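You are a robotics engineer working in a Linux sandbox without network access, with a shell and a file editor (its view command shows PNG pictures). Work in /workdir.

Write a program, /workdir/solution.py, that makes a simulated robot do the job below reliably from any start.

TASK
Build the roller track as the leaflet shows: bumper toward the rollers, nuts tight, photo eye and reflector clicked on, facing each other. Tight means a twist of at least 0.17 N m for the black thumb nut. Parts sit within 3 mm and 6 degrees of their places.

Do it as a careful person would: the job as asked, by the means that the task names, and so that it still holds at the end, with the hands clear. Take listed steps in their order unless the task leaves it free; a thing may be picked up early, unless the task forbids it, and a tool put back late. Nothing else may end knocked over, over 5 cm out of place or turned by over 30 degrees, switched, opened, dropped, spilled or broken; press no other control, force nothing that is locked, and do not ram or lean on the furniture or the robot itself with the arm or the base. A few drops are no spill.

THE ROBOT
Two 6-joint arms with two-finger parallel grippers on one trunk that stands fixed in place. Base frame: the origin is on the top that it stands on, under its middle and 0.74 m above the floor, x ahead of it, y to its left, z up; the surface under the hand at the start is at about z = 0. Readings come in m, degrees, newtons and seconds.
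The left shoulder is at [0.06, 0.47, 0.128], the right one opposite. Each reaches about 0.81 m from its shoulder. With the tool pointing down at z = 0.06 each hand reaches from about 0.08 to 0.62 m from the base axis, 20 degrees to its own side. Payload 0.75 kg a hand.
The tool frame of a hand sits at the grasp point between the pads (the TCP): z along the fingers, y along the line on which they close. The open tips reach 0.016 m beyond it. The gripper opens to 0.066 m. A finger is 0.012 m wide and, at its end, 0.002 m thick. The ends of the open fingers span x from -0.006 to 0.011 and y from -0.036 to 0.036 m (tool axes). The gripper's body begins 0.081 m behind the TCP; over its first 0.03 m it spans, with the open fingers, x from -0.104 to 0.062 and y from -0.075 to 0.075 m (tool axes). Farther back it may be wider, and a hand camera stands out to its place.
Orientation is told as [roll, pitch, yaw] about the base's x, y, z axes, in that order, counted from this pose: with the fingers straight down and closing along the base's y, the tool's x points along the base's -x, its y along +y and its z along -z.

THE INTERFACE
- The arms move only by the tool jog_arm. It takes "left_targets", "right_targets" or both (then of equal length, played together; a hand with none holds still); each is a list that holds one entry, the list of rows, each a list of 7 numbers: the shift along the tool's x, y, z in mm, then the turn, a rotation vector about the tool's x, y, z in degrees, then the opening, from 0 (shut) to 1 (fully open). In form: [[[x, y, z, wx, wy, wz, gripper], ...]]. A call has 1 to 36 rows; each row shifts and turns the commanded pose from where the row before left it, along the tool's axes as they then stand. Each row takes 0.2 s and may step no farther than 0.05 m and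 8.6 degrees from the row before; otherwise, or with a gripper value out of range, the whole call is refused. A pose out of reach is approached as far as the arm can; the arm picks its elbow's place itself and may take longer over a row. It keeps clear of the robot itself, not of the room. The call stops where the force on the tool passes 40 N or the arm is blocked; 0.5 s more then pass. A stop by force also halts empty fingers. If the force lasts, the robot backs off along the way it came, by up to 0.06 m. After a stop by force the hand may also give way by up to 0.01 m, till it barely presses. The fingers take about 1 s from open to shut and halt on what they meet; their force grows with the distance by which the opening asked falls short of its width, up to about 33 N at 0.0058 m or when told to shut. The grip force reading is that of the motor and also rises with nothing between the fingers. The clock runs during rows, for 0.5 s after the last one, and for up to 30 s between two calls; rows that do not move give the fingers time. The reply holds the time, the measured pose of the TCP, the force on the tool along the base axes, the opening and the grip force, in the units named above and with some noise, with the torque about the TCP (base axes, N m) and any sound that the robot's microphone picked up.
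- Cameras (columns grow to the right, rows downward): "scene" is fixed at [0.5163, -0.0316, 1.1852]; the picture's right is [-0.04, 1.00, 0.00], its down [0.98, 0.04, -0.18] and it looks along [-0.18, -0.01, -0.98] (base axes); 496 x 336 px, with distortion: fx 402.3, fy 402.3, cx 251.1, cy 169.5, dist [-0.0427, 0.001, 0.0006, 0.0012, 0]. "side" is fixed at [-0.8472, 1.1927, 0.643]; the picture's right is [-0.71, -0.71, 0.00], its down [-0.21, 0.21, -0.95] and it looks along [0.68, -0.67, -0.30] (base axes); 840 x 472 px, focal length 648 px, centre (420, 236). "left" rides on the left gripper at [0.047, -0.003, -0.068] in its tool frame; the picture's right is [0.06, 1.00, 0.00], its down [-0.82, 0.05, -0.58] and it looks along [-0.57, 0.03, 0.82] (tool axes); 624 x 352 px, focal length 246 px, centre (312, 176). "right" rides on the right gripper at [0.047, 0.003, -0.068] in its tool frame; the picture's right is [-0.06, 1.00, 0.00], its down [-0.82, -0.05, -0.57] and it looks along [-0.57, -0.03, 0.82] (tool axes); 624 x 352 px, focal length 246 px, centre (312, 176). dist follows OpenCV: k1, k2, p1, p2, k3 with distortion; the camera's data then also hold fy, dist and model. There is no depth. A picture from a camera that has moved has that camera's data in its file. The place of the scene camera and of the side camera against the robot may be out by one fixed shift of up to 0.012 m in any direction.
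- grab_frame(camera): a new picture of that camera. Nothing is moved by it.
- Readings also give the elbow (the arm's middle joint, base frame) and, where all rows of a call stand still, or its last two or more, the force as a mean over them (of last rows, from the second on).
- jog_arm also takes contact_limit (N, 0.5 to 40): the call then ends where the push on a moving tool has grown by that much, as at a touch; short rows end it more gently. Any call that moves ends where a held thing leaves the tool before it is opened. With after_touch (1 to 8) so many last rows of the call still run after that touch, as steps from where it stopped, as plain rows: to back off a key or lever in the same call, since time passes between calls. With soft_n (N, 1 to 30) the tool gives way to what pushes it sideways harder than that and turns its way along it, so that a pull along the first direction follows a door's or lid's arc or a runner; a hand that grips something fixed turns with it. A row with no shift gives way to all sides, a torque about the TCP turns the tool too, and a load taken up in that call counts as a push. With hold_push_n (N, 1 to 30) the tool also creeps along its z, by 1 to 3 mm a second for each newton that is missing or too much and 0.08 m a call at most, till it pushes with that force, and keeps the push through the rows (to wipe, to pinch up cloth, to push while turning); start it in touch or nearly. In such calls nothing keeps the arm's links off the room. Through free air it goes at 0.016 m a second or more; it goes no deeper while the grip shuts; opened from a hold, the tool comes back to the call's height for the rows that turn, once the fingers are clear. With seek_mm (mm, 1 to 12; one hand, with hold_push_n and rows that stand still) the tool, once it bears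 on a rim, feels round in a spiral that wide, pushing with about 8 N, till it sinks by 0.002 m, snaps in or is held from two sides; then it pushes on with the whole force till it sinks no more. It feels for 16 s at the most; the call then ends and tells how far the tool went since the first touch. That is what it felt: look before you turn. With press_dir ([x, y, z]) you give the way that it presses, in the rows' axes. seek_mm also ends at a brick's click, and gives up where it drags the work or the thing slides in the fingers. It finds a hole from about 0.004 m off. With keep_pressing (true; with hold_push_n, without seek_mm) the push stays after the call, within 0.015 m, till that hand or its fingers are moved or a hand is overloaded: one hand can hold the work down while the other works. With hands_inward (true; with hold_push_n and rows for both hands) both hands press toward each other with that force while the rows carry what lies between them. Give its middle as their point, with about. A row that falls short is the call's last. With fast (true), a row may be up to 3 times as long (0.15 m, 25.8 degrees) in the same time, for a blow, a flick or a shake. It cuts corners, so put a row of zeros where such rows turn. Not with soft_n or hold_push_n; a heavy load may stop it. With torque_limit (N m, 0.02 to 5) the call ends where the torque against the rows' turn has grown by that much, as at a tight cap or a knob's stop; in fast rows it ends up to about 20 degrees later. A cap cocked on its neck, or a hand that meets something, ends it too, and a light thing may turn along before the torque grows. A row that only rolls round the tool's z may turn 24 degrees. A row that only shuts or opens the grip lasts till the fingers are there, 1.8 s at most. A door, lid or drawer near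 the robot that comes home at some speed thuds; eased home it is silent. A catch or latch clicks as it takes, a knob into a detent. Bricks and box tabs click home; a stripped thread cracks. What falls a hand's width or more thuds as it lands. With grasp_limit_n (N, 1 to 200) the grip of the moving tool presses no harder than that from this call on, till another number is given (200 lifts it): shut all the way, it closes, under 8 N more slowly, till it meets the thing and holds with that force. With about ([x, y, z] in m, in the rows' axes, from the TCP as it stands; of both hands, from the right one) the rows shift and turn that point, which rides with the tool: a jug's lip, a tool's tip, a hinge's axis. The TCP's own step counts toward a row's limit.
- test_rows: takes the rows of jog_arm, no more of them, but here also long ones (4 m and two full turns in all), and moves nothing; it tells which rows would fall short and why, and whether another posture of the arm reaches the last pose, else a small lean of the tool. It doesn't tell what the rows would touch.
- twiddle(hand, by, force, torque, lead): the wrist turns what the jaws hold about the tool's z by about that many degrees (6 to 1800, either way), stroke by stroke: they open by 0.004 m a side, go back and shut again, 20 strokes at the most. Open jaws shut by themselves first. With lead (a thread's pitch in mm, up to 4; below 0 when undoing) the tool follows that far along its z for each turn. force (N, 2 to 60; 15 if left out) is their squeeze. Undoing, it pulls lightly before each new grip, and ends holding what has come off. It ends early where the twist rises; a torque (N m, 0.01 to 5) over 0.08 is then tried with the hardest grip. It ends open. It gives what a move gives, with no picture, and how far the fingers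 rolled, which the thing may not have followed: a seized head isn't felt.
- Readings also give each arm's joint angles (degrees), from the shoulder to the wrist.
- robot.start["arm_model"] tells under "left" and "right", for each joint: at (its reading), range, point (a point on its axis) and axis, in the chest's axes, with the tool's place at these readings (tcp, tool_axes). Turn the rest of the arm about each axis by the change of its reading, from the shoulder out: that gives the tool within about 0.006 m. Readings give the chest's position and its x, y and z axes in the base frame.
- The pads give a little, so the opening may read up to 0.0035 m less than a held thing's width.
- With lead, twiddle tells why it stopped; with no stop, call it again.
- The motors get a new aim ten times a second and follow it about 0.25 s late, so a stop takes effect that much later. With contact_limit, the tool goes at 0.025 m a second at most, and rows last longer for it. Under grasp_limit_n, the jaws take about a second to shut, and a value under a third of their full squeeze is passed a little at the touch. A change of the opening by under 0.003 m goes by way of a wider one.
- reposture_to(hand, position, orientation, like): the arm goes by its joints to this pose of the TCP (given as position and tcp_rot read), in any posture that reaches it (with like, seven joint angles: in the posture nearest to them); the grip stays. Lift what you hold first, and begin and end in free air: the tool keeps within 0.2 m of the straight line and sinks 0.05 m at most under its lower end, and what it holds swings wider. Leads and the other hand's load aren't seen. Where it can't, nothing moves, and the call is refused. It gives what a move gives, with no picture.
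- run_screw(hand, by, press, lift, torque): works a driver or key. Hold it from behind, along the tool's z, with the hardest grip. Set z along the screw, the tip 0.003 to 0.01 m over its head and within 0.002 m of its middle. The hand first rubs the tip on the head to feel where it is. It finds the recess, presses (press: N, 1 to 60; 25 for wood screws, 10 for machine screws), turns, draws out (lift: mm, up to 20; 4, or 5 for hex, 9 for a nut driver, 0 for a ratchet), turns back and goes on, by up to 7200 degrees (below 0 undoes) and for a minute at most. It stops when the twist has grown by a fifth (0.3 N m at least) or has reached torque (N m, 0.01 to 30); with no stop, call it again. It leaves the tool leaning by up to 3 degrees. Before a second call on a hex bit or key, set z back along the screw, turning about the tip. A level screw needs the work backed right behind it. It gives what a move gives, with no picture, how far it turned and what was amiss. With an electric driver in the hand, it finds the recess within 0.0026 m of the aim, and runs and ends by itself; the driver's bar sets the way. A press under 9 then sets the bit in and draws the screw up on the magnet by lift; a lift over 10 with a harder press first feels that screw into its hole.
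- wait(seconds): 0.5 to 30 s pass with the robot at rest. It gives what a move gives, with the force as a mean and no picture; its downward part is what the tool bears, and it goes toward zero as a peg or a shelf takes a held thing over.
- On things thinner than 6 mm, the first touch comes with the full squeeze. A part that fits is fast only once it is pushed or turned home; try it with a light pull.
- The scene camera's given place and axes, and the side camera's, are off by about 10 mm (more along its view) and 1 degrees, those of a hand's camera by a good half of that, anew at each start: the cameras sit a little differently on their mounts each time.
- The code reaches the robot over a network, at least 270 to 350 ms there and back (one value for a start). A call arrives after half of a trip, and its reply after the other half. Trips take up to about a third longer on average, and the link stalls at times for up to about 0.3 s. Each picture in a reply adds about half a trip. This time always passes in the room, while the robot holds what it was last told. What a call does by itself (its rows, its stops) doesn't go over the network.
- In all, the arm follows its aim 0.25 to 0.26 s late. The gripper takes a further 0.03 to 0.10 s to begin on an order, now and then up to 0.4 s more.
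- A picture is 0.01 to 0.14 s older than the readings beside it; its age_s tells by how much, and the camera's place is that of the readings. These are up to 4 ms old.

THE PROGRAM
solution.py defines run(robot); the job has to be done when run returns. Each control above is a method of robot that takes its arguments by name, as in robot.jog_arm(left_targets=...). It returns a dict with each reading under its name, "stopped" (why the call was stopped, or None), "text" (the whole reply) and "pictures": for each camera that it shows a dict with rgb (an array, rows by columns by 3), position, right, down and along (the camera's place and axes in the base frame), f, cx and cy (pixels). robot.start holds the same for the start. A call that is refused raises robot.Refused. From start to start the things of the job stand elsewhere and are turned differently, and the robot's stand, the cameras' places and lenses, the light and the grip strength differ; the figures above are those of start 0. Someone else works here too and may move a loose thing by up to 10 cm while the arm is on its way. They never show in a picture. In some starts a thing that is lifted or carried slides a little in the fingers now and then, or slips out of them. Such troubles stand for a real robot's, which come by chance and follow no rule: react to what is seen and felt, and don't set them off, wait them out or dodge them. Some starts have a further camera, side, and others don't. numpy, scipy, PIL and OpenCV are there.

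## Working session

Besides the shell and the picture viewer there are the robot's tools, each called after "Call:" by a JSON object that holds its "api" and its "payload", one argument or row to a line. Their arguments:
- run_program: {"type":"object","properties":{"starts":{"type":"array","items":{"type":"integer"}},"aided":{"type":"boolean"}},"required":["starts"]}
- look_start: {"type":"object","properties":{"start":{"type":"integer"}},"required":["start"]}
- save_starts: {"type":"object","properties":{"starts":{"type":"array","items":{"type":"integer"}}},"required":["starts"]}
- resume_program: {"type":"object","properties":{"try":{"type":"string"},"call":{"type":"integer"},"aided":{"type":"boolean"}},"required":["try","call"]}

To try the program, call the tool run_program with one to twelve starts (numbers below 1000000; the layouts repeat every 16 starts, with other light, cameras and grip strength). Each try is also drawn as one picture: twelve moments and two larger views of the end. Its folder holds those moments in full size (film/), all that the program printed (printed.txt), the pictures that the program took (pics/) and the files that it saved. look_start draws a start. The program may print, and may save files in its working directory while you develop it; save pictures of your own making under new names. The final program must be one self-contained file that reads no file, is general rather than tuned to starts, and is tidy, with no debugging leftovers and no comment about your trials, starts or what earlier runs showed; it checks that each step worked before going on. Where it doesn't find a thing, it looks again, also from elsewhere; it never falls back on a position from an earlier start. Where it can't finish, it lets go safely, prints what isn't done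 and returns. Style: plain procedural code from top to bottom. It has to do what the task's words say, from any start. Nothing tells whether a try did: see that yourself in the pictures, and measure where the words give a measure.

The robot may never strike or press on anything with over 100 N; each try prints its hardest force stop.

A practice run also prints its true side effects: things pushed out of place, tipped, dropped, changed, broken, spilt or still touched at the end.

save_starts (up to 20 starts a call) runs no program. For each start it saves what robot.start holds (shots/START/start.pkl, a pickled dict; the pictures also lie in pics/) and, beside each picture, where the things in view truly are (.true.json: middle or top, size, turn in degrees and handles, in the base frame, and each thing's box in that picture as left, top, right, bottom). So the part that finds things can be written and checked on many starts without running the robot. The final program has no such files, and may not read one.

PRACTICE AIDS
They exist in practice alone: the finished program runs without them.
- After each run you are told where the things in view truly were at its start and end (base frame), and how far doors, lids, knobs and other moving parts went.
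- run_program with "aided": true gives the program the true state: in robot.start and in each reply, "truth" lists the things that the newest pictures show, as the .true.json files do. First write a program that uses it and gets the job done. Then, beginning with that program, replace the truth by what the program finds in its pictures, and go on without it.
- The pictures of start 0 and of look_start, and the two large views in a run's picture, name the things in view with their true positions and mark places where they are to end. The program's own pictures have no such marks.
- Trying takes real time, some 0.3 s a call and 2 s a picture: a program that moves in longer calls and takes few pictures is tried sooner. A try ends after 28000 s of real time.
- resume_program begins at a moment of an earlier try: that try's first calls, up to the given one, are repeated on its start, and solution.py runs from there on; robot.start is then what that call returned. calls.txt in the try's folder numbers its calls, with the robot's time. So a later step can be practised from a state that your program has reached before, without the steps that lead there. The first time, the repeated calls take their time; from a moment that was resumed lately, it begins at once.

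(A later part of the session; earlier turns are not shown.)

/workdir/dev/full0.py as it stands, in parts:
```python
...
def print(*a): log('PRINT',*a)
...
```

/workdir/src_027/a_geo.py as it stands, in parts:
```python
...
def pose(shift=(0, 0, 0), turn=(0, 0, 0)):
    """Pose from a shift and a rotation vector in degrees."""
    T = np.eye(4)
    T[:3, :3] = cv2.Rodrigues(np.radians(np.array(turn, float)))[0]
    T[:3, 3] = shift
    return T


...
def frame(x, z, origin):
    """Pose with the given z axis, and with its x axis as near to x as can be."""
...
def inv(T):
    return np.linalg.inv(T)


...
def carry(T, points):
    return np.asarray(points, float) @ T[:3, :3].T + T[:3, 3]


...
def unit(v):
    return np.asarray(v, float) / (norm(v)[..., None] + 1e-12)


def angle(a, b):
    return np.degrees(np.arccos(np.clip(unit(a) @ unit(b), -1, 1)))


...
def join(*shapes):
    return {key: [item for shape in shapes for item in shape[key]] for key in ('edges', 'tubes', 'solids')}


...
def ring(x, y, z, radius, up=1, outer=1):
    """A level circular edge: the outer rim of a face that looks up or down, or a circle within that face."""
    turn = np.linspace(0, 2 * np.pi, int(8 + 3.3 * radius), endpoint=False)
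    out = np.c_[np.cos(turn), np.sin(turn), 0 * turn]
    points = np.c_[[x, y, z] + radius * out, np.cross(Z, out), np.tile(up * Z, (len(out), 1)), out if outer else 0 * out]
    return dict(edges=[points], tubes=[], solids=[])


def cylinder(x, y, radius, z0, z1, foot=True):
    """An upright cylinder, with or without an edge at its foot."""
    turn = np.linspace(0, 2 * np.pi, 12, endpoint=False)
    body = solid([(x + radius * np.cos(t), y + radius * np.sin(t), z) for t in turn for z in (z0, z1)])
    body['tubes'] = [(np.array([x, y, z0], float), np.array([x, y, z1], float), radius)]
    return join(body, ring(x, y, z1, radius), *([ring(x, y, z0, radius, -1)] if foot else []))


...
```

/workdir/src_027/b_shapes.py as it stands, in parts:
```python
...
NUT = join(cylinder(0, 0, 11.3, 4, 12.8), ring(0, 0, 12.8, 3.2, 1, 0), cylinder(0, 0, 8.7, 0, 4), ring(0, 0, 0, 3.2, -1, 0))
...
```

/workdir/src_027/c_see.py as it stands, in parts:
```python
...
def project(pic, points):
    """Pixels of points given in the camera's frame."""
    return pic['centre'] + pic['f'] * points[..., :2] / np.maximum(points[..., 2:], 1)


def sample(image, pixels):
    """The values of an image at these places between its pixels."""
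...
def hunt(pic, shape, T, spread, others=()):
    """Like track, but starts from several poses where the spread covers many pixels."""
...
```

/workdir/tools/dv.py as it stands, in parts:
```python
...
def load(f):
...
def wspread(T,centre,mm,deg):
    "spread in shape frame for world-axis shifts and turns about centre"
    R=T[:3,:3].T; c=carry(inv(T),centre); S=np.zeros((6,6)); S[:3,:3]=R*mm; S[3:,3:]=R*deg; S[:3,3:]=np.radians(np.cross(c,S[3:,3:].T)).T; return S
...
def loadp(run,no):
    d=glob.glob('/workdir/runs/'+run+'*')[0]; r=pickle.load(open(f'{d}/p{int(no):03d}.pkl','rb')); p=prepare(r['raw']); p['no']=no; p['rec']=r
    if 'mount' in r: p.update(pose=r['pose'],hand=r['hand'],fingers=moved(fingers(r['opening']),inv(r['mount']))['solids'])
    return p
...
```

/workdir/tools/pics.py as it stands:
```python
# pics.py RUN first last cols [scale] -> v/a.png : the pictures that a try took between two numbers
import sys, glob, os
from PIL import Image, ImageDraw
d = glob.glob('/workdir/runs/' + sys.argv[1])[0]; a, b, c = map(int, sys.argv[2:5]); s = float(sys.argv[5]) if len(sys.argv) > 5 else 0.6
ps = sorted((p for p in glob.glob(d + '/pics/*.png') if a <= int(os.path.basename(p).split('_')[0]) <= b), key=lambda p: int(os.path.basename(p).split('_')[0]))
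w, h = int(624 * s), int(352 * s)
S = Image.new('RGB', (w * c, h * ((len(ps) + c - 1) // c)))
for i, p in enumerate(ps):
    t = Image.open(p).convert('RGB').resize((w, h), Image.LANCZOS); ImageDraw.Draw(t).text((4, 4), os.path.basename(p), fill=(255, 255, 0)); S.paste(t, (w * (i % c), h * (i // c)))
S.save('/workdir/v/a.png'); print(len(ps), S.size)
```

View /workdir/v/a.png

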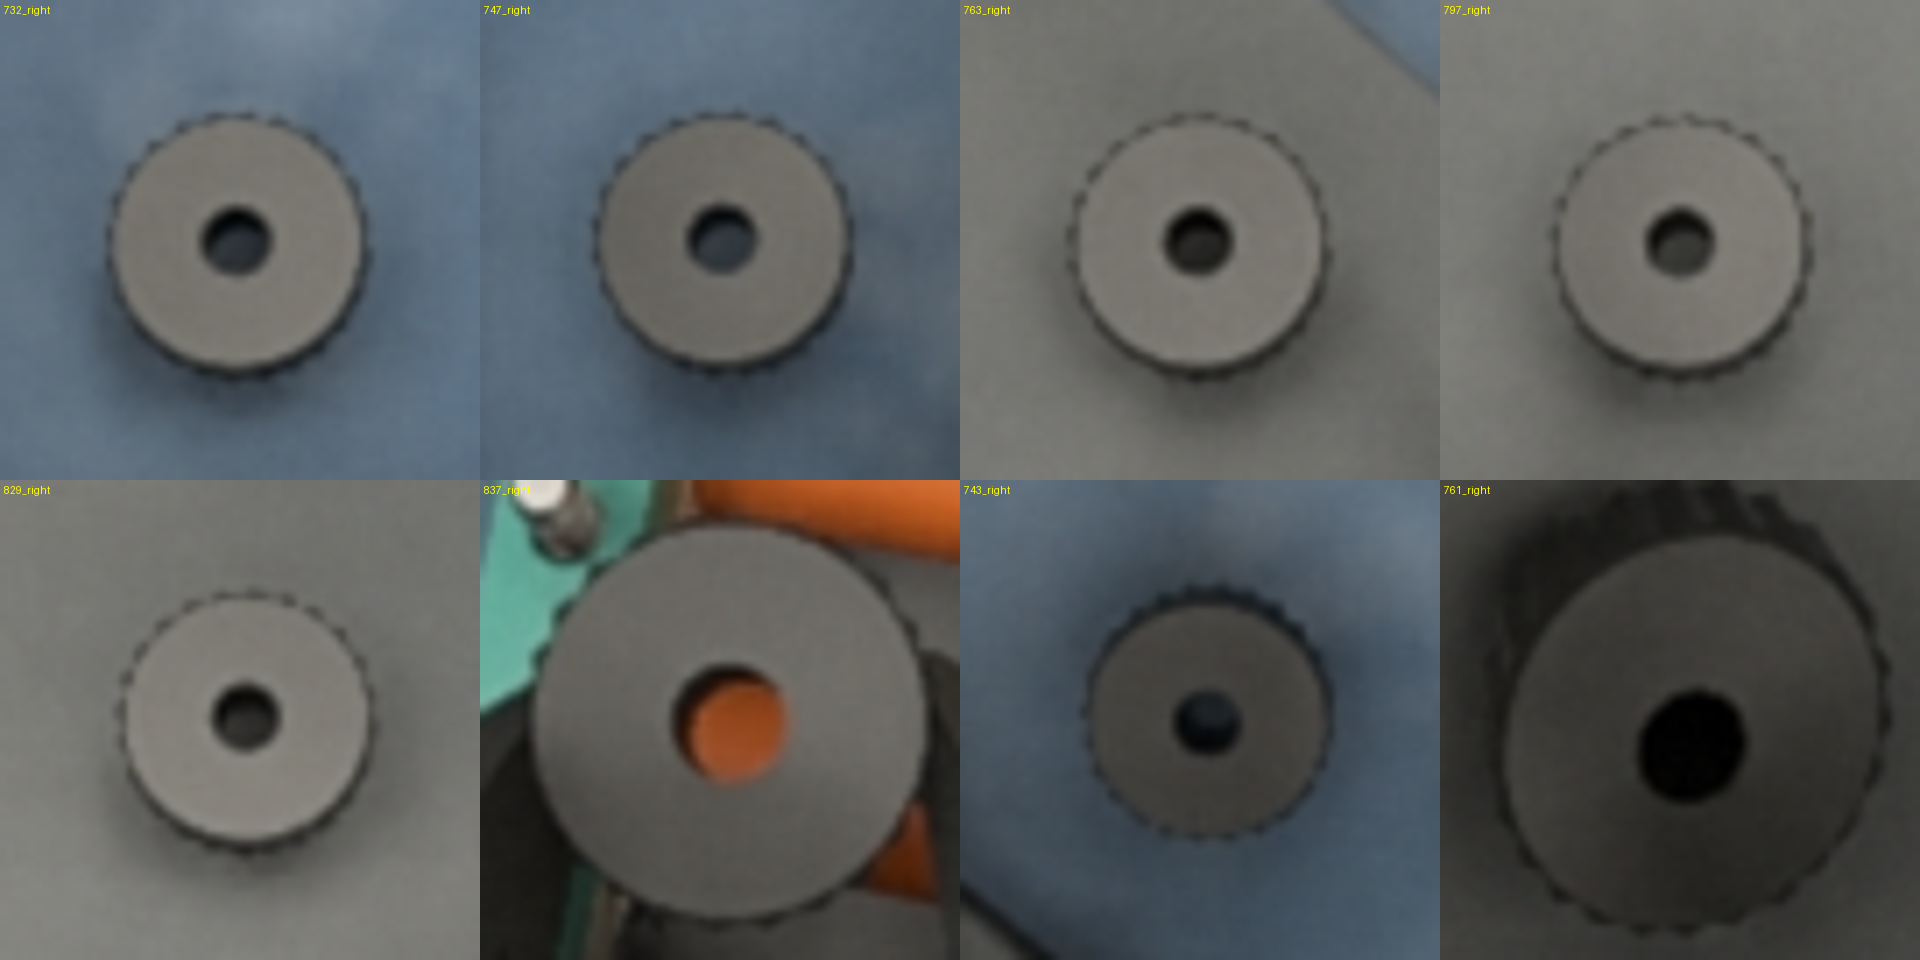

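```bash
cd /workdir; cat dev/hook.py | head -120; nproc
```

```text
import pickle,time,sys,traceback,os
np.set_printoptions(precision=2,suppress=True,linewidth=200)
_LOG=open('log.txt','w',buffering=1)
_S=dict(n=0,pics=0,t=0,cur=None)
_print=print
def log(*a): _print(f"[{_S['n']} {_S['t']:.0f}s]",*a,file=_LOG)
def down(x,y,z,yaw=0,pitch=0): return pose((x,y,z),(0,0,yaw))@pose(turn=(0,180+pitch,0))
def truth(name):
    return [t for t in world['truth'] if name in t['name']]
class _R:
    def __init__(s,r): s.r=r; s.start=r.start; s.Refused=r.Refused
    def __getattr__(s,k):
        f=getattr(s.r,k)
        def g(**a):
            if _S['t']>_S.get('limit',1e9): raise Exception('dev time limit')
            r=f(**a); _S['n']+=1; _S['t']=r.get('time',_S['t'])
            if 'truth' in r: world['truth']=r['truth']['things'] if isinstance(r['truth'],dict) else r['truth']
            if k=='grab_frame':
                _flush(); _S['pics']+=1; p=r['pictures'][a['camera']]; _S['raw']=p
            elif k!='test_rows':
                h=a.get('hand') or ('left' if 'left_targets' in a else 'right')
                extra=[l for l in r['text'].split('\n') if not l.startswith(('left_','right_','time','chest')) and 'joints allow' not in l]
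                if extra or _S.get('verbose'): log('  >',k,{x:v for x,v in a.items() if 'targets' not in x},'F',r[h+'_ft_force'],'M',r[h+'_moment'],'open',r[h+'_opening'],r[h+'_gripper_force'],' / '.join(extra))
            return r
        return g
def _flush():
    c=_S['cur']
    if c: pickle.dump(c,open(f"p{c['no']:03d}.pkl",'wb'))
    _S['cur']=None
_look0=look
def look(hand):
    pic=_look0(hand); _S['cur']=dict(no=_S['pics'],call=_S['n'],raw=_S['raw'],hand=hand,pose=pic['pose'],mount=arms[hand]['mount'],opening=arms[hand]['opening'],fits=[]); return pic
_hunt0=hunt
def hunt(pic,shape,T,spread,others=(),**k):
    t=time.process_time(); f=_hunt0(pic,shape,T,spread,others,**k)
    name=([n for n,v in globals().items() if v is shape]+['BED'])[0]
    if _S['cur']: _S['cur']['fits'].append(dict(name=name,prior=inv(pic['pose'])@T,view=inv(pic['pose'])@f['pose'],spread=spread,match=f['match'],others=[(carry(inv(pic['pose']),c),p@pic['pose']) for c,p in others] if name=='ROLLER' else ()))
    log(f"  p{_S['pics']} {name} m{f['match']:.2f} n{f['count']}",unstep(inv(T)@f['pose']),'sd',np.sqrt(np.diag(np.linalg.inv(f['told']+1e-4*np.eye(6)))).round(1),f"{time.process_time()-t:.1f}s"); return f
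def checkpoint(name):
    pickle.dump((arms,{k:v for k,v in world.items() if k!='robot'},_S['n']),open(f'ck_{name}.pkl','wb')); log('CHECKPOINT',name)
def restore(robot,f):
    a,w,n=pickle.load(open('/workdir/runs/'+f,'rb')); arms.update(a); world.update(w,robot=robot); _S['n']=n
def dev(f):
    def run(robot):
        t=robot.start.get('truth')
        if t: world['truth']=t['things'] if isinstance(t,dict) else t
        try: f(_R(robot))
        except Exception: log(traceback.format_exc()); _print(traceback.format_exc()[-150:])
        _flush()
    return run
def view(hand,target,d,yaw,lean):
    T=down(0,0,0,yaw,35-lean); T[:3,3]=np.array(target)-T[:3,:3]@(MOUNT[hand][:3,3]+MOUNT[hand][:3,2]*d); return T
def tpose(t,dz=0): return pose(np.array(t['centre'])*1000+[0,0,dz],(0,0,t['yaw']))
def wspread(T,mm,deg):
    R=T[:3,:3].T; S=np.zeros((6,6)); S[:3,:3]=R*mm; S[3:,3:]=R*deg; return S

_play0=play
_MV=open('moves.txt','w')
def play(hand,aims,grip=None,**o):
    a=arms[hand]; before=joints(hand,a['read']); a0=joints(hand,a['aim']); sag=a['sag'].copy(); who=sys._getframe(1).f_code.co_name+'<'+sys._getframe(2).f_code.co_name
    try: return _play0(hand,aims,grip,**o)
    finally: _print(_S['n'],_S['t'],hand,who,len(aims),int(held(hand) is not None),*np.r_[before,a0,joints(hand,aims[-1]),joints(hand,a['read']),sag,a['force']].round(3),file=_MV,flush=True)
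_hold0=hold_at
def hold_at(hand,T,mm,high,points):
    n=_S['n']
    try: _hold0(hand,T,mm,high,points)
    finally:
        off=np.reshape(carry(tool(hand),points)-carry(T,points),(-1,3)); log('  hold_at',_S['n']-n,off[norm(off[:,:2]).argmax()].round(1))
def _true(thing):
    tr=world.get('truth') or []; b=[t for t in tr if 'bed' in t['name']]
    if b: _S['tbed']=pose(np.array(b[0]['centre'])*[1000,1000,0],b[0]['yaw']*Z)@pose(-13.5*X)
    c=[t for t in tr if thing['kind'].split()[-1] in t['name'] and thing['kind'].split()[0] in t['name']]
    if not c or 'tbed' not in _S: return ''
    m=carry(inv(world['bed']),middle(thing)); B=pose(_S['tbed'][:3,3],heading(world['bed'][:3,0])*Z) if abs((heading(world['bed'][:3,0])-heading(_S['tbed'][:3,0])+180)%360-180)<1 else _S['tbed']
    t=min(c,key=lambda t:norm(carry(inv(B),np.array(t['centre'])*1000)-m)); d=carry(inv(B),np.array(t['centre'])*1000)-m
    return f"TRUE-est {d.round(1)} yaw {(t['yaw']-heading(B[:3,0])+180)%360-180:.0f} tilt {t['tilt']}" if norm(d)<45 else ''
_log0=log
def log(*a):
    if a[0] in ('hover','down','wiggled','result','NUT','HARD','hold','place','seated'):
        l=sys._getframe(1).f_locals; a+=(_true(l.get('thing') or l.get('nut')),)
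    _log0(*a)
match.__defaults__=(hunt,)
2
```

```bash
cd /workdir; sed -n 330,586p src/g_find.py
```

```text
def near_bed(points, margin):
    return (np.abs(carry(inv(world['bed']), points)[..., :2] - (13, 0)) < (163 + margin, 75 + margin)).all(-1)


def recognise(name, spot, rests, pics, floors=(4,), leaning=False):
    """Examines a part at a spot in each of these ways to rest and at each of these heights. Gives the result for the most likely pose."""
    its, guesses = KINDS[name], []
    tilt, swing, doubt = (16, 12, 8) if leaning else (5, 12, 4) if its['small'] else (2, 2, 4)
    pics = best_views(pics, carry(spot, its['cloud'][::11] - its['middle'] + (np.mean(floors) + 10) * Z))[:4]
    for rest, floor in itertools.product(rests, floors) if pics else ():
        T = spot @ rest @ pose(-its['middle'])
        T = shifted(T, (floor - carry(T, its['cloud'])[:, 2].min()) * Z)
        guesses.append(examine(name, T, loose(T, its['middle'], np.array([5, 5, doubt]), np.array([tilt, tilt, swing])), pics[:1], pics))
    for keep, high, degrees in ((8, 8, 8), (3, 4, 3), (3, 2, 2)) if leaning else ((4, 4, 6 if its['small'] else 2),):
        best = [T for _, _, T in sorted(guesses, key=lambda guess: -guess[0])[:keep]]
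        guesses = [examine(name, T, loose(T, its['middle'], np.array([2.5, 2.5, high]), degrees), pics + pics[:1], pics) for T in best]
    return max(guesses, key=lambda guess: guess[0], default=(0, 0, spot))


def identify(name, spot, pics, aloft):
    """The score and the pose of a small part at a spot. It may lean, though that is less likely. Aloft, it may lie on the bed."""
    flat, leaning = (recognise(name, spot, LOOKS[name][-1][-1], pics, (4, 18, 33, 48) if aloft else (4,), leans) for leans in (False, True))
    log('identify', flat[:2], leaning[:2], flat[2][2, :3], leaning[2][2, :3])
    return (leaning if leaning[0] > 1.12 * flat[0] else flat)[1:]


def hue(name, pic):
    """How much each pixel looks like a long part, from -1 to 1. It is 0 on the fingers and on known things that look alike."""
    tint, colour = tint_picture(pic) / np.float32(500), LOOKS[name][2][0]
    value = suits(colour, tint)
    if colour == 'white':
        disc = cv2.getStructuringElement(cv2.MORPH_ELLIPSE, (37, 37) if name == 'strip' else (17, 17))
        value = suits('steel', tint * [1, 1, 0, 0]) * (cv2.morphologyEx(tint[..., 2].copy(), cv2.MORPH_TOPHAT, disc) / 0.3).clip(0, 1)
    value = cv2.GaussianBlur((2 * value - 1).astype(np.float32), (0, 0), 1.5)
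    alike = blocking({}, [thing for thing in world['things'] if LOOKS[thing['kind']][2][0] == colour], colour == 'white')
    known = np.zeros(value.shape, np.uint8)
    for corners, _ in alike:
        seen = carry(inv(pic['pose']), corners)
        if seen[:, 2].min() > 20 and corners[:, 2].max() > 12:
            cv2.fillConvexPoly(known, cv2.convexHull(project(pic, seen).round().astype(np.int32)), 1)
    return np.where(cv2.dilate(known, np.ones((3, 3))), np.minimum(value, 0), value) * (tint[..., 3] > 0)


def trace(name, spot, pics):
    """Finds a long part near a spot, however it lies or leans, by the pose that best fills its colour in the pictures. Gives how well, and the pose."""
    its, centre, dice = KINDS[name], KINDS[name]['middle'] * [1, 0, 1], np.random.default_rng(0)
    hull = ConvexHull((its['cloud'] - centre) * ((1, 0.3, 0.3) if name == 'steel roller' else 1))
    a, b, c = hull.points[hull.simplices].transpose(1, 0, 2)
    areas = norm(np.cross(b - a, c - a))
    faces = dice.choice(len(areas), 200, p=areas / areas.sum())
    points = np.einsum('nk,knj->nj', dice.dirichlet((1, 1, 1), 200), [a[faces], b[faces], c[faces]])
    wide = np.array([14, 10, 16, 60, 1300 / its['size'][0], 8])
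    ways, hues = dice.normal(size=(3000, 6)) * wide + [0, 0, 40, 0, 0, 0], [hue(name, pic) for pic in pics]
    for share in 0.5 * 0.78 ** np.arange(13):
        poses = np.tile(np.eye(4), (len(ways), 1, 1))
        poses[:, :3] = np.dstack([Rotation.from_euler('xyz', ways[:, 3:], degrees=True).as_matrix(), ways[:, :3]])
        scores = 0
        for pic, image in zip(pics, hues):
            views = inv(pic['pose']) @ spot @ poses
            turns = views[:, :3, :3].transpose(0, 2, 1)
            seen = points @ turns + views[:, None, :3, 3]
            facing = -(hull.equations[faces, :3] @ turns * unit(seen)).sum(-1)
            scores = scores + 4 * (facing.clip(0) * sample(image, project(pic, seen))).mean(1) / len(pics)
        order = np.argsort(-scores)
        ways = np.vstack([ways[order[:80]], np.repeat(ways[order[:80]], 7, 0) + dice.normal(size=(560, 6)) * wide * share * dice.random((560, 6)).round()])
    turns = [a @ b for a in HALF_TURN for b in FACES[::2]] if name == 'end stop' else LOOKS[name][2][-1]
    spread = adjoint(pose(centre)) @ np.diag([4, 2, 2, 4 if name == 'end stop' else 12, 1, 1])
    fits = [examine(name, spot @ poses[order[0]] @ turn @ pose(-centre), spread, pics + pics, pics) for turn in turns]
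    return scores[order[0]] / 2, max(fits, key=lambda fit: fit[0])[2]


def missing(name):
    return KINDS[name]['count'] - sum(thing['kind'] == name for thing in world['things'])


def overlaps(thing, others):
    """Whether a thing's middle lies within one of the others."""
    for each in others:
        its = KINDS[each['kind']]
        if (np.abs(carry(inv(where(each)), middle(thing)) - its['middle']) < its['size'] / 2 + 3).all():
            return True
    return False


def off_limits(plan):
    """The cells of a plan view in which no part can lie: off the table, under the leaflet, at the pole and at the feet of the arms."""
    at_leaflet = carry(inv(world['leaflet']), CELLS)
    blue = cv2.erode((suits('table', plan) > 0.5).astype(np.uint8), np.ones((7, 7)))
    world['bare'] = world['bare'] | (blue > 0)
    barred = ((at_leaflet[..., 0] > -8) & (np.abs(at_leaflet[..., 1]) < 222)) | ((CELLS[..., 0] < 50) & (np.abs(CELLS[..., 1]) < 55))
    barred |= norm((np.abs(CELLS) - SHOULDER['left'])[..., :2]) < 100
    if blue.any():
        barred |= cv2.fillConvexPoly(np.ones_like(blue), cv2.convexHull(cv2.findNonZero(blue)), 0) > 0
    return barred


def loose_part(name, T):
    """The record of a part on the table. How a small one lies, and what is near it, is not sure until it has been inspected.

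    Home holds the pose that it was taken from. Tries counts the grips that missed it, and jams the fittings that failed.
    """
    return dict(kind=name, on='table', pose=T, sure=not KINDS[name]['small'], near=np.zeros((0, 3)), home=[], askew=False, jams=0, tries=0)


def misses_at(name, T):
    """How often a closer look has found no such part there."""
    return sum(kind == name and norm((carry(T, KINDS[name]['middle']) - point)[:2]) < 10 for kind, point in world['misses'])


def candidates(name, plan, taken, pics):
    """The things that may be parts of this kind, the likeliest first. A place at which a closer look found nothing counts less."""
    found, small = [], KINDS[name]['small']
    if name == 'reflector':   # its top may glare from straight above, so its sides have to show too
        plan = plan_view(pics, 4)
    for colour, length, width, rests in LOOKS[name][2:]:
        value = suits(colour, plan) if colour else -plan[..., 1:].sum(-1).clip(-1.2, 0.3)
        for contrast, spot in peaks(value.astype(np.float32), length, width, taken)[:missing(name) + (3 if colour else 8)]:
            if contrast > 0.05:
                _, score, T = recognise(name, spot, rests, pics)
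                found.append(dict(loose_part(name, T), score=score * 0.7 ** misses_at(name, T) * (1 if small else min(1, contrast / 0.4))))
    return sorted(found, key=lambda thing: -thing['score'])


def take_stock(pics, wanted=None):
    """Adds the parts on the table that the pictures show and that are not known yet, the long ones first. Of the wanted kind, a hint will do."""
    if not pics:
        return
    plan = plan_view(pics)
    barred = off_limits(plan) | near_bed(CELLS, 4) | covered(carry(world['bed'], BED_CLOUD))
    taken = barred.copy()
    for name in filter(missing, LOOKS):
        lying = [thing for thing in world['things'] if thing['on'] not in HANDS]
        for thing in lying:
            taken |= covered(carry(where(thing), KINDS[thing['kind']]['cloud']))
        for pic in pics:
            pic['blocking'] = blocking({}, lying)
        found = candidates(name, plan, taken, pics)
        log('  stock', name, *(f"{t['score']:.2f}" for t in found[:missing(name) + 2]))
        for thing in found:
            least = LOOKS[name][1] * (0.55 if name == wanted and not loose_parts(name) else 1)
            if missing(name) and thing['score'] > least and not barred[cells(middle(thing))] and not overlaps(thing, world['things']):
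                world['things'].append(thing)


def nearest_hand(point):
    return min(HANDS, key=lambda hand: norm(point - SHOULDER[hand]))


def look_around(spot, distance, slant):
    """Pictures of a place from three sides, as far as there is room."""
    pics = []
    for pic in filter(None, (look_at(nearest_hand(spot), spot, distance, aside * (70 + slant), slant) for aside in (-1, 0, 1))):
        if near_bed(spot, 30):
            sight_bed(pic)
        pics.append(pic)
    return pics


def surroundings(pics, spot):
    """Points on the tray and on the bright tops of its pegs around a spot, where most of the pictures that see there agree."""
    found = []
    for height in (TRAY - 2, TRAY + 5, TRAY + 8, TRAY + 11):
        grid, votes, voters = spot * [1, 1, 0] + np.dstack([*np.mgrid[-40:40:0.5, -40:40:0.5], np.full((160, 160), height)]), 0, 0
        for pic in pics:
            red, blue, bright, free = tints(pic, grid).astype(np.float32).transpose(2, 0, 1)
            eye = pic['pose'][:3, 3]
            if height < TRAY:
                marks = cv2.morphologyEx((blue - red < 0.25).astype(np.uint8), cv2.MORPH_OPEN, np.ones((9, 9)))
            else:
                marks = (cv2.morphologyEx(bright, cv2.MORPH_TOPHAT, np.ones((15, 15))) > 0.25) & (bright > -0.1)
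                marks = cv2.dilate(cv2.morphologyEx(marks.astype(np.uint8), cv2.MORPH_OPEN, np.ones((3, 3))), np.ones((3, 3)))
            ends = eye + (grid - eye).reshape(-1, 3) * (1.25 if height < TRAY else 1)
            shown = (free > 0) & ~hidden(eye, ends, blocking(pic, world['things'], False), 1).reshape(free.shape)
            votes, voters = votes + marks * shown, voters + 1 * shown
        agreed = cv2.morphologyEx((votes > 0.55 * voters).astype(np.uint8), cv2.MORPH_OPEN, np.ones((3, 3))) > 0
        found.append(grid[::3, ::3][agreed[::3, ::3]])
    return np.vstack(found)


def inspect(thing):
    """Looks closely at a small part from three sides, and works out anew how it lies and what stands around it."""
    name, spot = thing['kind'], middle(thing)
    pics, aloft = look_around(spot, 160, 40), near_bed(spot, 12)
    for pic in pics:
        pic['blocking'] = blocking(pic, [t for t in world['things'] if t is not thing])
    score, T = identify(name, pose(spot * [1, 1, 0]), pics, aloft)
    log('INSPECT', score, unstep(inv(where(thing)) @ T), T[2, :3])
    if score < 0.85 * LOOKS[name][1]:
        miss(thing)
    rest = at_rest(name, T)
    thing.update(pose=T if rest is None else rest, sure=True)
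    if not aloft:
        thing['near'] = surroundings(pics, middle(thing))


def miss(thing):
    world['misses'].append((thing['kind'], middle(thing)))
    lose(thing, 'is not where it was')


def loose_parts(name):
    return [thing for thing in world['things'] if thing['kind'] == name and thing['on'] == 'table']


def overview():
    """A picture from the fixed camera, with the pose that the bed has in it."""
    pic = scene()
    return dict(pic, pose=shifted(pic['pose'], world['scene_error']), bed=world['bed'])


def changes(name, old, new):
    """The places at which two overviews differ in the size of a part, the clearest first. The bed may have been shifted in between."""
    views = ((new, CELLS), (old, CELLS), (old, carry(old['bed'] @ inv(new['bed']), CELLS)))
    now, *before = (sample(raw_tints(pic), project(pic, carry(inv(pic['pose']), points))) for pic, points in views)
    change = np.min([norm(now - then - np.median(now - then, axis=(0, 1))) for then in before], axis=0).clip(0, 0.6)
    hands = join(*(moved(join(BODY, fingers(0), fingers(66)), tool(hand)) for hand in HANDS))['solids']
    unseen = hidden(new['pose'][:3, 3], CELLS.reshape(-1, 3), hands, 15).reshape(change.shape) | (np.abs(CELLS[..., 1]) > 540)
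    found = [peak for _, length, width, _ in LOOKS[name][2:] if length > 10 for peak in peaks(change, length, width, unseen)]
    found = [spot for _, spot in sorted(found, key=lambda peak: -peak[0])]
    return [spot for k, spot in enumerate(found) if all(norm((spot - T)[:3, 3]) > 12 for T in found[:k])]


def find_stray(name):
    """Looks for a part at the places that have changed since the last overview. It may have fallen on the bed."""
    unsettle_bed(2)
    found, new = [], overview()
    for spot in changes(name, world['overview'], new)[:5]:
        aloft = near_bed(spot[:3, 3], 55)
        pics = look_around(spot[:3, 3] + (10 + 20 * aloft) * Z, 210, 28)
        for pic in pics:
            pic['blocking'] = blocking(pic, world['things'])
        score, T = identify(name, spot, pics, aloft) if KINDS[name]['small'] or not pics else trace(name, spot, pics)
        log('STRAY', name, spot[:2, 3], heading(spot[:3, 0]), aloft, round(score, 2), carry(T, KINDS[name]['middle']), T[2, :3])
        if not overlaps(loose_part(name, T), world['things']):
            found.append((score * 0.7 ** misses_at(name, T), T))
            if found[-1][0] > 0.3:
                break
    score, T = max(found, key=lambda fit: fit[0], default=(0, None))
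    if score > 0.8 * LOOKS[name][1]:
        world['things'].append(loose_part(name, T))


def search_table(name):
    """Looks for parts that are not known: around where one went missing, where the table has changed, everywhere, and at last all over again."""
    spot, world['lost'], known = world['lost'], None, len(loose_parts(name))
    if spot is not None and not near_bed(spot, 30):
        take_stock(look_around(spot * [1, 1, 0], 290, 7))
    if len(loose_parts(name)) == known and missing(name) and world['surveys']:
        find_stray(name)
    for afresh in (False, True):
        if not loose_parts(name):
            world['things'] = [thing for thing in world['things'] if thing['on'] != 'table' or not afresh]
            pics = survey((0, 70, -70, 35)[world['surveys'] % 4])
            take_stock(pics, name if world['surveys'] else None)
            world['surveys'] += 1
```

```bash
cd /workdir; cat > dev/nuttop.py <<'EOF'
exec(open('/workdir/tools/dv.py').read())
def nut(r,side=11.3):
    body=cylinder(0,0,side,4,12.8); body['edges']=[]
    return join(body,ring(0,0,12.8,r),ring(0,0,4,side,-1),ring(0,0,12.8,3.2,1,0),cylinder(0,0,8.7,0,4),ring(0,0,0,3.2,-1,0))
M={'11.3':NUT,'11.0':nut(11.0),'10.8':nut(10.8)}
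rows=[]
for d in sorted(glob.glob('/workdir/runs/02[456]_start*')):
    for f in sorted(glob.glob(d+'/p[0-9]*.pkl')):
        r=pickle.load(open(f,'rb'))
        fs=[x for x in r['fits'] if x['name']=='NUT']
        if not fs or any(x['name']=='BED' for x in r['fits']) or r['fits'][0]['name']!='NUT' or not 50<r['opening']<60: continue
        T=r['pose']@fs[0]['view']
        if T[2,3]>20 or T[2,2]<.9 or fs[0]['match']<.3: continue
        p=loadp(os.path.basename(d),r['no']); c=carry(T,(0,0,13)); los=unit(c-p['pose'][:3,3]); T=pose(c-13*Z); out=[]
        for name,S in M.items():
            sp=wspread(T,c,np.ones(3)*.7,np.ones(3)*1); sp[:3,:3]=T[:3,:3].T@np.c_[frame(X,los,0*Z)[:3,:3]*[.7,.7,8]]
            fit=hunt(p,S,T,sp); out.append(f"{name} {fit['match']:.2f} {fit['pose'][2,3]:+5.1f}")
        px=project(p,carry(inv(p['pose']),c+np.array([[7,0,0],[-7,0,0],[0,7,0],[0,-7,0]])))
        rows.append((angle(los,-Z),f"{os.path.basename(d)} {r['no']} prior z{(r['pose']@fs[0]['prior'])[2,3]:5.1f} xy {c[:2].round()} lum {sample(p['rgb'],px).mean():.0f} "+' | '.join(out)))
for a,t in sorted(rows): print(f'{a:4.1f}',t)
EOF
time python dev/nuttop.py
```

```text
 1.8 026_start122 179 prior z  0.0 xy [ 613. -303.] lum 77 11.3 0.89  -6.0 | 11.0 0.88  -2.3 | 10.8 0.86  +0.2
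 1.9 026_start123 179 prior z  0.0 xy [ 565. -275.] lum 87 11.3 0.86  -6.8 | 11.0 0.89  -2.9 | 10.8 0.87  -0.3
 2.3 025_start120 172 prior z  0.0 xy [490. -53.] lum 101 11.3 0.83  -8.1 | 11.0 0.85  -4.4 | 10.8 0.85  -1.8
 2.8 025_start111 167 prior z  0.0 xy [  48. -272.] lum 62 11.3 0.83  -5.6 | 11.0 0.81  -1.7 | 10.8 0.79  +0.9
 2.9 026_start119 196 prior z  0.0 xy [438. -45.] lum 114 11.3 0.83  -6.8 | 11.0 0.83  -3.1 | 10.8 0.82  -0.6
 3.4 026_start119 212 prior z  8.0 xy [ 265. -325.] lum 113 11.3 0.85  +0.2 | 11.0 0.86  +4.0 | 10.8 0.85  +6.7
 4.0 025_start117 182 prior z  2.2 xy [ 192. -367.] lum 109 11.3 0.75  -2.5 | 11.0 0.76  +1.0 | 10.8 0.76  +3.7
 5.0 026_start136 181 prior z  0.0 xy [ 629. -303.] lum 97 11.3 0.85  -8.4 | 11.0 0.85  -4.6 | 10.8 0.89  -2.5
 5.3 025_start115 164 prior z  0.0 xy [ 480. -163.] lum 116 11.3 0.85  -6.9 | 11.0 0.85  -2.8 | 10.8 0.87  -0.3
 6.2 026_start133 179 prior z -0.1 xy [ 190. -368.] lum 105 11.3 0.71  +0.1 | 11.0 0.69  +3.8 | 10.8 0.68  +6.2
 6.6 026_start130 197 prior z  5.2 xy [ 157. -313.] lum 68 11.3 0.93  +1.6 | 11.0 0.92  +5.2 | 10.8 0.86  +7.5
 7.0 025_start111 184 prior z  8.0 xy [ 239. -362.] lum 74 11.3 0.74 +18.2 | 11.0 0.74  +4.5 | 10.8 0.70 +24.3
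 7.2 026_start125 186 prior z  8.0 xy [ 236. -418.] lum 112 11.3 0.85  +1.7 | 11.0 0.81  +5.5 | 10.8 0.85  +8.5
 7.6 026_start130 202 prior z  8.0 xy [ 156. -313.] lum 99 11.3 0.92  +2.6 | 11.0 0.84  +6.3 | 10.8 0.88  +9.0
 7.6 026_start130 198 prior z  0.4 xy [ 157. -313.] lum 65 11.3 0.87  +1.7 | 11.0 0.87  +5.2 | 10.8 0.79  +7.5
 7.7 026_start121 193 prior z  0.0 xy [ 110. -340.] lum 55 11.3 0.84  -4.8 | 11.0 0.84  -1.5 | 10.8 0.76  +1.0
 7.9 025_start116 169 prior z  8.0 xy [ 194. -373.] lum 79 11.3 0.71  +0.4 | 11.0 0.69  +3.8 | 10.8 0.67  +7.4
 7.9 025_start114 186 prior z  8.0 xy [ 155. -314.] lum 69 11.3 0.63  -0.9 | 11.0 0.59  +3.1 | 10.8 0.61  +5.3
 8.6 025_start118 136 prior z  0.0 xy [ 370. -477.] lum 99 11.3 0.78  -5.5 | 11.0 0.71  -1.6 | 10.8 0.79  +1.3
 8.7 025_start120 156 prior z  0.0 xy [ 629. -305.] lum 77 11.3 0.74  -7.4 | 11.0 0.66  +3.5 | 10.8 0.71  -0.9
12.9 026_start130 181 prior z  8.0 xy [ 184. -381.] lum 126 11.3 0.77  +2.6 | 11.0 0.79  +6.7 | 10.8 0.81  +9.2
13.1 026_start128 168 prior z  0.0 xy [ 204. -471.] lum 126 11.3 0.77  -5.5 | 11.0 0.78  -1.3 | 10.8 0.80  +1.8
13.2 025_start118 172 prior z  8.0 xy [ 351. -342.] lum 126 11.3 0.73  +5.7 | 11.0 0.74  +9.4 | 10.8 0.79 +11.7
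13.2 025_start114 170 prior z  8.0 xy [ 182. -382.] lum 129 11.3 0.64  +0.8 | 11.0 0.62  +4.9 | 10.8 0.66  +7.8
13.8 026_start125 169 prior z  0.0 xy [ 558. -285.] lum 80 11.3 0.63  +4.3 | 11.0 0.67  +6.7 | 10.8 0.68  +8.6
14.0 026_start121 177 prior z  0.0 xy [ 621. -333.] lum 68 11.3 0.63  +2.6 | 11.0 0.68  +4.7 | 10.8 0.68  +6.0
14.2 025_start110 194 prior z  8.0 xy [ 219. -349.] lum 121 11.3 0.73  +2.3 | 11.0 0.77  +6.6 | 10.8 0.81  +9.2
14.6 025_start113 181 prior z  0.0 xy [ 177. -350.] lum 104 11.3 0.72  -4.3 | 11.0 0.77  -0.2 | 10.8 0.79  +2.4
14.7 025_start110 178 prior z  0.0 xy [ 569. -195.] lum 79 11.3 0.67  +6.2 | 11.0 0.70  +7.7 | 10.8 0.71  +9.3
14.8 025_start112 146 prior z  0.0 xy [ 371. -501.] lum 97 11.3 0.66  -4.8 | 11.0 0.70  -0.8 | 10.8 0.74  +1.3
15.0 026_start133 162 prior z  0.0 xy [ 230. -508.] lum 78 11.3 0.62  -6.4 | 11.0 0.68  -2.1 | 10.8 0.71  -0.1
15.6 025_start117 164 prior z  0.0 xy [ 230. -508.] lum 88 11.3 0.63  +2.9 | 11.0 0.72  -0.4 | 10.8 0.74  +1.5
15.8 026_start124 199 prior z  8.0 xy [ 304. -414.] lum 81 11.3 0.70  +2.6 | 11.0 0.78  +6.9 | 10.8 0.81  +9.2
16.2 025_start112 180 prior z  0.0 xy [ 204. -471.] lum 135 11.3 0.62  +2.4 | 11.0 0.75  -0.1 | 10.8 0.76  +2.1
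16.4 026_start124 217 prior z  8.0 xy [ 234. -402.] lum 60 11.3 0.65 +12.5 | 11.0 0.69 +13.1 | 10.8 0.73 +14.3
16.8 025_start111 134 prior z  0.0 xy [ 399. -476.] lum 71 11.3 0.70  +6.6 | 11.0 0.71  +8.6 | 10.8 0.68  +9.3
17.7 025_start110 144 prior z  0.0 xy [ 275. -461.] lum 67 11.3 0.66  +3.8 | 11.0 0.70  +0.9 | 10.8 0.71  +2.8
17.7 025_start116 152 prior z  8.0 xy [ 206. -451.] lum 62 11.3 0.63 +12.7 | 11.0 0.66 +14.1 | 10.8 0.67 +14.6
17.8 025_start116 136 prior z  0.0 xy [ 542. -356.] lum 80 11.3 0.63  -4.9 | 11.0 0.67  -0.8 | 10.8 0.68  +1.4
17.8 025_start113 197 prior z  8.0 xy [ 238. -409.] lum 53 11.3 0.69 +10.7 | 11.0 0.70 +14.0 | 10.8 0.70 +15.5
18.3 026_start121 140 prior z  0.0 xy [ 476. -117.] lum 39 11.3 0.54  +4.5 | 11.0 0.51  +3.8 | 10.8 0.50  +4.8
18.4 025_start114 130 prior z  0.0 xy [ 268. -461.] lum 65 11.3 0.57  +4.4 | 11.0 0.59  +6.2 | 10.8 0.56  +6.9
18.5 026_start130 142 prior z  0.0 xy [ 269. -460.] lum 52 11.3 0.68  -0.8 | 11.0 0.71  +1.8 | 10.8 0.73  +3.3
18.8 026_start128 135 prior z  0.0 xy [ 370. -500.] lum 57 11.3 0.71  +3.9 | 11.0 0.73  +5.8 | 10.8 0.74  +7.2
19.5 026_start122 147 prior z  0.0 xy [ 291. -517.] lum 60 11.3 0.68  +1.5 | 11.0 0.69  +3.8 | 10.8 0.68  +5.0
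20.7 025_start118 191 prior z  5.9 xy [ 489. -375.] lum 70 11.3 0.55  +9.7 | 11.0 0.58  +7.9 | 10.8 0.61 +10.1
21.9 026_start123 146 prior z  0.0 xy [ 336. -460.] lum 62 11.3 0.68  +3.2 | 11.0 0.71  +5.5 | 10.8 0.69  +6.8
22.9 026_start123 162 prior z  0.0 xy [ 430. -468.] lum 55 11.3 0.72  +3.0 | 11.0 0.73  +4.6 | 10.8 0.71  +5.7
25.3 025_start112 196 prior z  8.0 xy [ 276. -401.] lum 51 11.3 0.66 +10.8 | 11.0 0.68 +12.5 | 10.8 0.67 +14.0
26.1 025_start117 144 prior z  8.0 xy [ 315. -229.] lum 73 11.3 0.58 +13.1 | 11.0 0.62 +14.9 | 10.8 0.64  +9.4
26.2 026_start133 146 prior z  8.0 xy [ 312. -230.] lum 50 11.3 0.52  +9.1 | 11.0 0.51 +11.9 | 10.8 0.52 +13.7
26.5 025_start112 164 prior z  8.0 xy [ 318. -225.] lum 58 11.3 0.72 +10.7 | 11.0 0.72 +12.8 | 10.8 0.68 +13.9
27.1 026_start124 164 prior z  0.0 xy [ 389. -547.] lum 67 11.3 0.64  +4.2 | 11.0 0.70  +5.7 | 10.8 0.74  +2.3
27.2 025_start111 151 prior z  0.0 xy [ 437. -184.] lum 86 11.3 0.69  +3.5 | 11.0 0.69  +5.8 | 10.8 0.68  +7.1
27.3 025_start110 162 prior z  8.0 xy [ 342. -376.] lum 98 11.3 0.55 +11.9 | 11.0 0.56 +14.9 | 10.8 0.61  +9.9
27.7 025_start115 132 prior z  0.0 xy [ 569. -328.] lum 82 11.3 0.66  +2.6 | 11.0 0.69  +4.9 | 10.8 0.67  +6.2
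27.7 026_start136 165 prior z  8.0 xy [ 492. -284.] lum 74 11.3 0.63 +11.0 | 11.0 0.63 +12.8 | 10.8 0.58 +10.9
28.0 026_start125 151 prior z  8.0 xy [ 255. -305.] lum 88 11.3 0.62 +13.7 | 11.0 0.63 +15.2 | 10.8 0.66 +16.4
28.0 026_start121 159 prior z  8.0 xy [ 242. -323.] lum 70 11.3 0.53 +10.5 | 11.0 0.56 +13.6 | 10.8 0.56 +16.0
28.2 026_start130 159 prior z  8.0 xy [ 311. -369.] lum 54 11.3 0.70  +9.6 | 11.0 0.70 +11.5 | 10.8 0.65 +12.0
28.3 026_start128 152 prior z  8.0 xy [ 318. -225.] lum 56 11.3 0.75 +11.1 | 11.0 0.73 +12.9 | 10.8 0.66 +13.8
28.3 025_start115 148 prior z  0.0 xy [ 537. -458.] lum 41 11.3 0.74  +2.4 | 11.0 0.73  +3.8 | 10.8 0.71  +4.7
28.4 025_start120 140 prior z  8.0 xy [ 492. -285.] lum 80 11.3 0.55 +11.0 | 11.0 0.58 +13.8 | 10.8 0.59  +7.4
28.5 025_start113 164 prior z  8.0 xy [ 507. -332.] lum 65 11.3 0.69 +13.3 | 11.0 0.66 +15.0 | 10.8 0.62 +15.5
28.5 026_start119 164 prior z  0.0 xy [  94. -105.] lum 47 11.3 0.66  +0.9 | 11.0 0.66  +2.9 | 10.8 0.64  +4.1
28.6 026_start125 134 prior z  0.0 xy [ 553. -352.] lum 54 11.3 0.63  +2.2 | 11.0 0.69  +5.2 | 10.8 0.69  +6.2
28.7 026_start128 184 prior z  8.0 xy [ 274. -400.] lum 50 11.3 0.72 +10.8 | 11.0 0.71 +12.3 | 10.8 0.67 +13.5
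28.7 025_start114 153 prior z  8.0 xy [ 311. -370.] lum 54 11.3 0.63  +9.2 | 11.0 0.61 +10.9 | 10.8 0.58 +11.7
28.7 026_start119 180 prior z  0.0 xy [ 513. -340.] lum 51 11.3 0.70  +2.5 | 11.0 0.66  +3.7 | 10.8 0.61  +4.5
29.1 025_start118 156 prior z  0.0 xy [ 564. -387.] lum 46 11.3 0.70  +2.9 | 11.0 0.67  +4.1 | 10.8 0.65  +4.7
29.5 026_start122 163 prior z  8.0 xy [ 472. -453.] lum 52 11.3 0.74 +10.0 | 11.0 0.69 +11.8 | 10.8 0.61 +12.2
36.8 026_start124 183 prior z  0.0 xy [466. -88.] lum 36 11.3 0.72  +3.5 | 11.0 0.74  +5.1 | 10.8 0.71  +5.7
37.1 025_start113 148 prior z  0.0 xy [ 426. -486.] lum 89 11.3 0.66  +7.4 | 11.0 0.65  +8.5 | 10.8 0.67  +9.2
38.1 026_start136 146 prior z  0.0 xy [ 477. -131.] lum 39 11.3 0.75  +2.3 | 11.0 0.74  +3.7 | 10.8 0.71  +4.6
38.4 026_start136 198 prior z  8.0 xy [ 252. -348.] lum 59 11.3 0.68 +11.7 | 11.0 0.64 +12.7 | 10.8 0.64 +13.1
39.6 025_start120 189 prior z  8.0 xy [ 253. -348.] lum 50 11.3 0.65 +10.5 | 11.0 0.60 +11.7 | 10.8 0.58 +11.9
39.6 026_start122 195 prior z  8.0 xy [ 264. -458.] lum 72 11.3 0.67 +11.6 | 11.0 0.65 +12.8 | 10.8 0.63 +13.4
40.7 025_start116 185 prior z  2.2 xy [ 276. -493.] lum 83 11.3 0.44  +1.7 | 11.0 0.42  +1.7 | 10.8 0.40  +2.2
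51.6 026_start123 195 prior z  0.0 xy [ 151. -278.] lum 64 11.3 0.71  +2.1 | 11.0 0.71  +3.0 | 10.8 0.68  +3.5
real	0m15.072s
user	0m5.222s
sys	0m2.088s
```

```bash
cd /workdir; ls runs/027_start146/pics | grep png | sort -n | tr '\n' ' ' | cut -c1-4000 | tr ' ' '\n' | grep -n scene | tr '\n' ' '; python tools/pics.py 027_start146 395 520 6 0.5
```

```text
3:000_scene.png 5:004_scene.png 13:031_scene.png 43:129_scene.png 49:153_scene.png 56:180_scene.png 63:207_scene.png 70:235_scene.png 77:260_scene.png 84:288_scene.png 91:315_scene.png 98:340_scene.png 105:365_scene.png 119:405_scene.png 220:708_scene.png 227:735_scene.png 255:879_scene.png 273:1015_scene.png 290:1115_scene.png 43 (1872, 1408)
```

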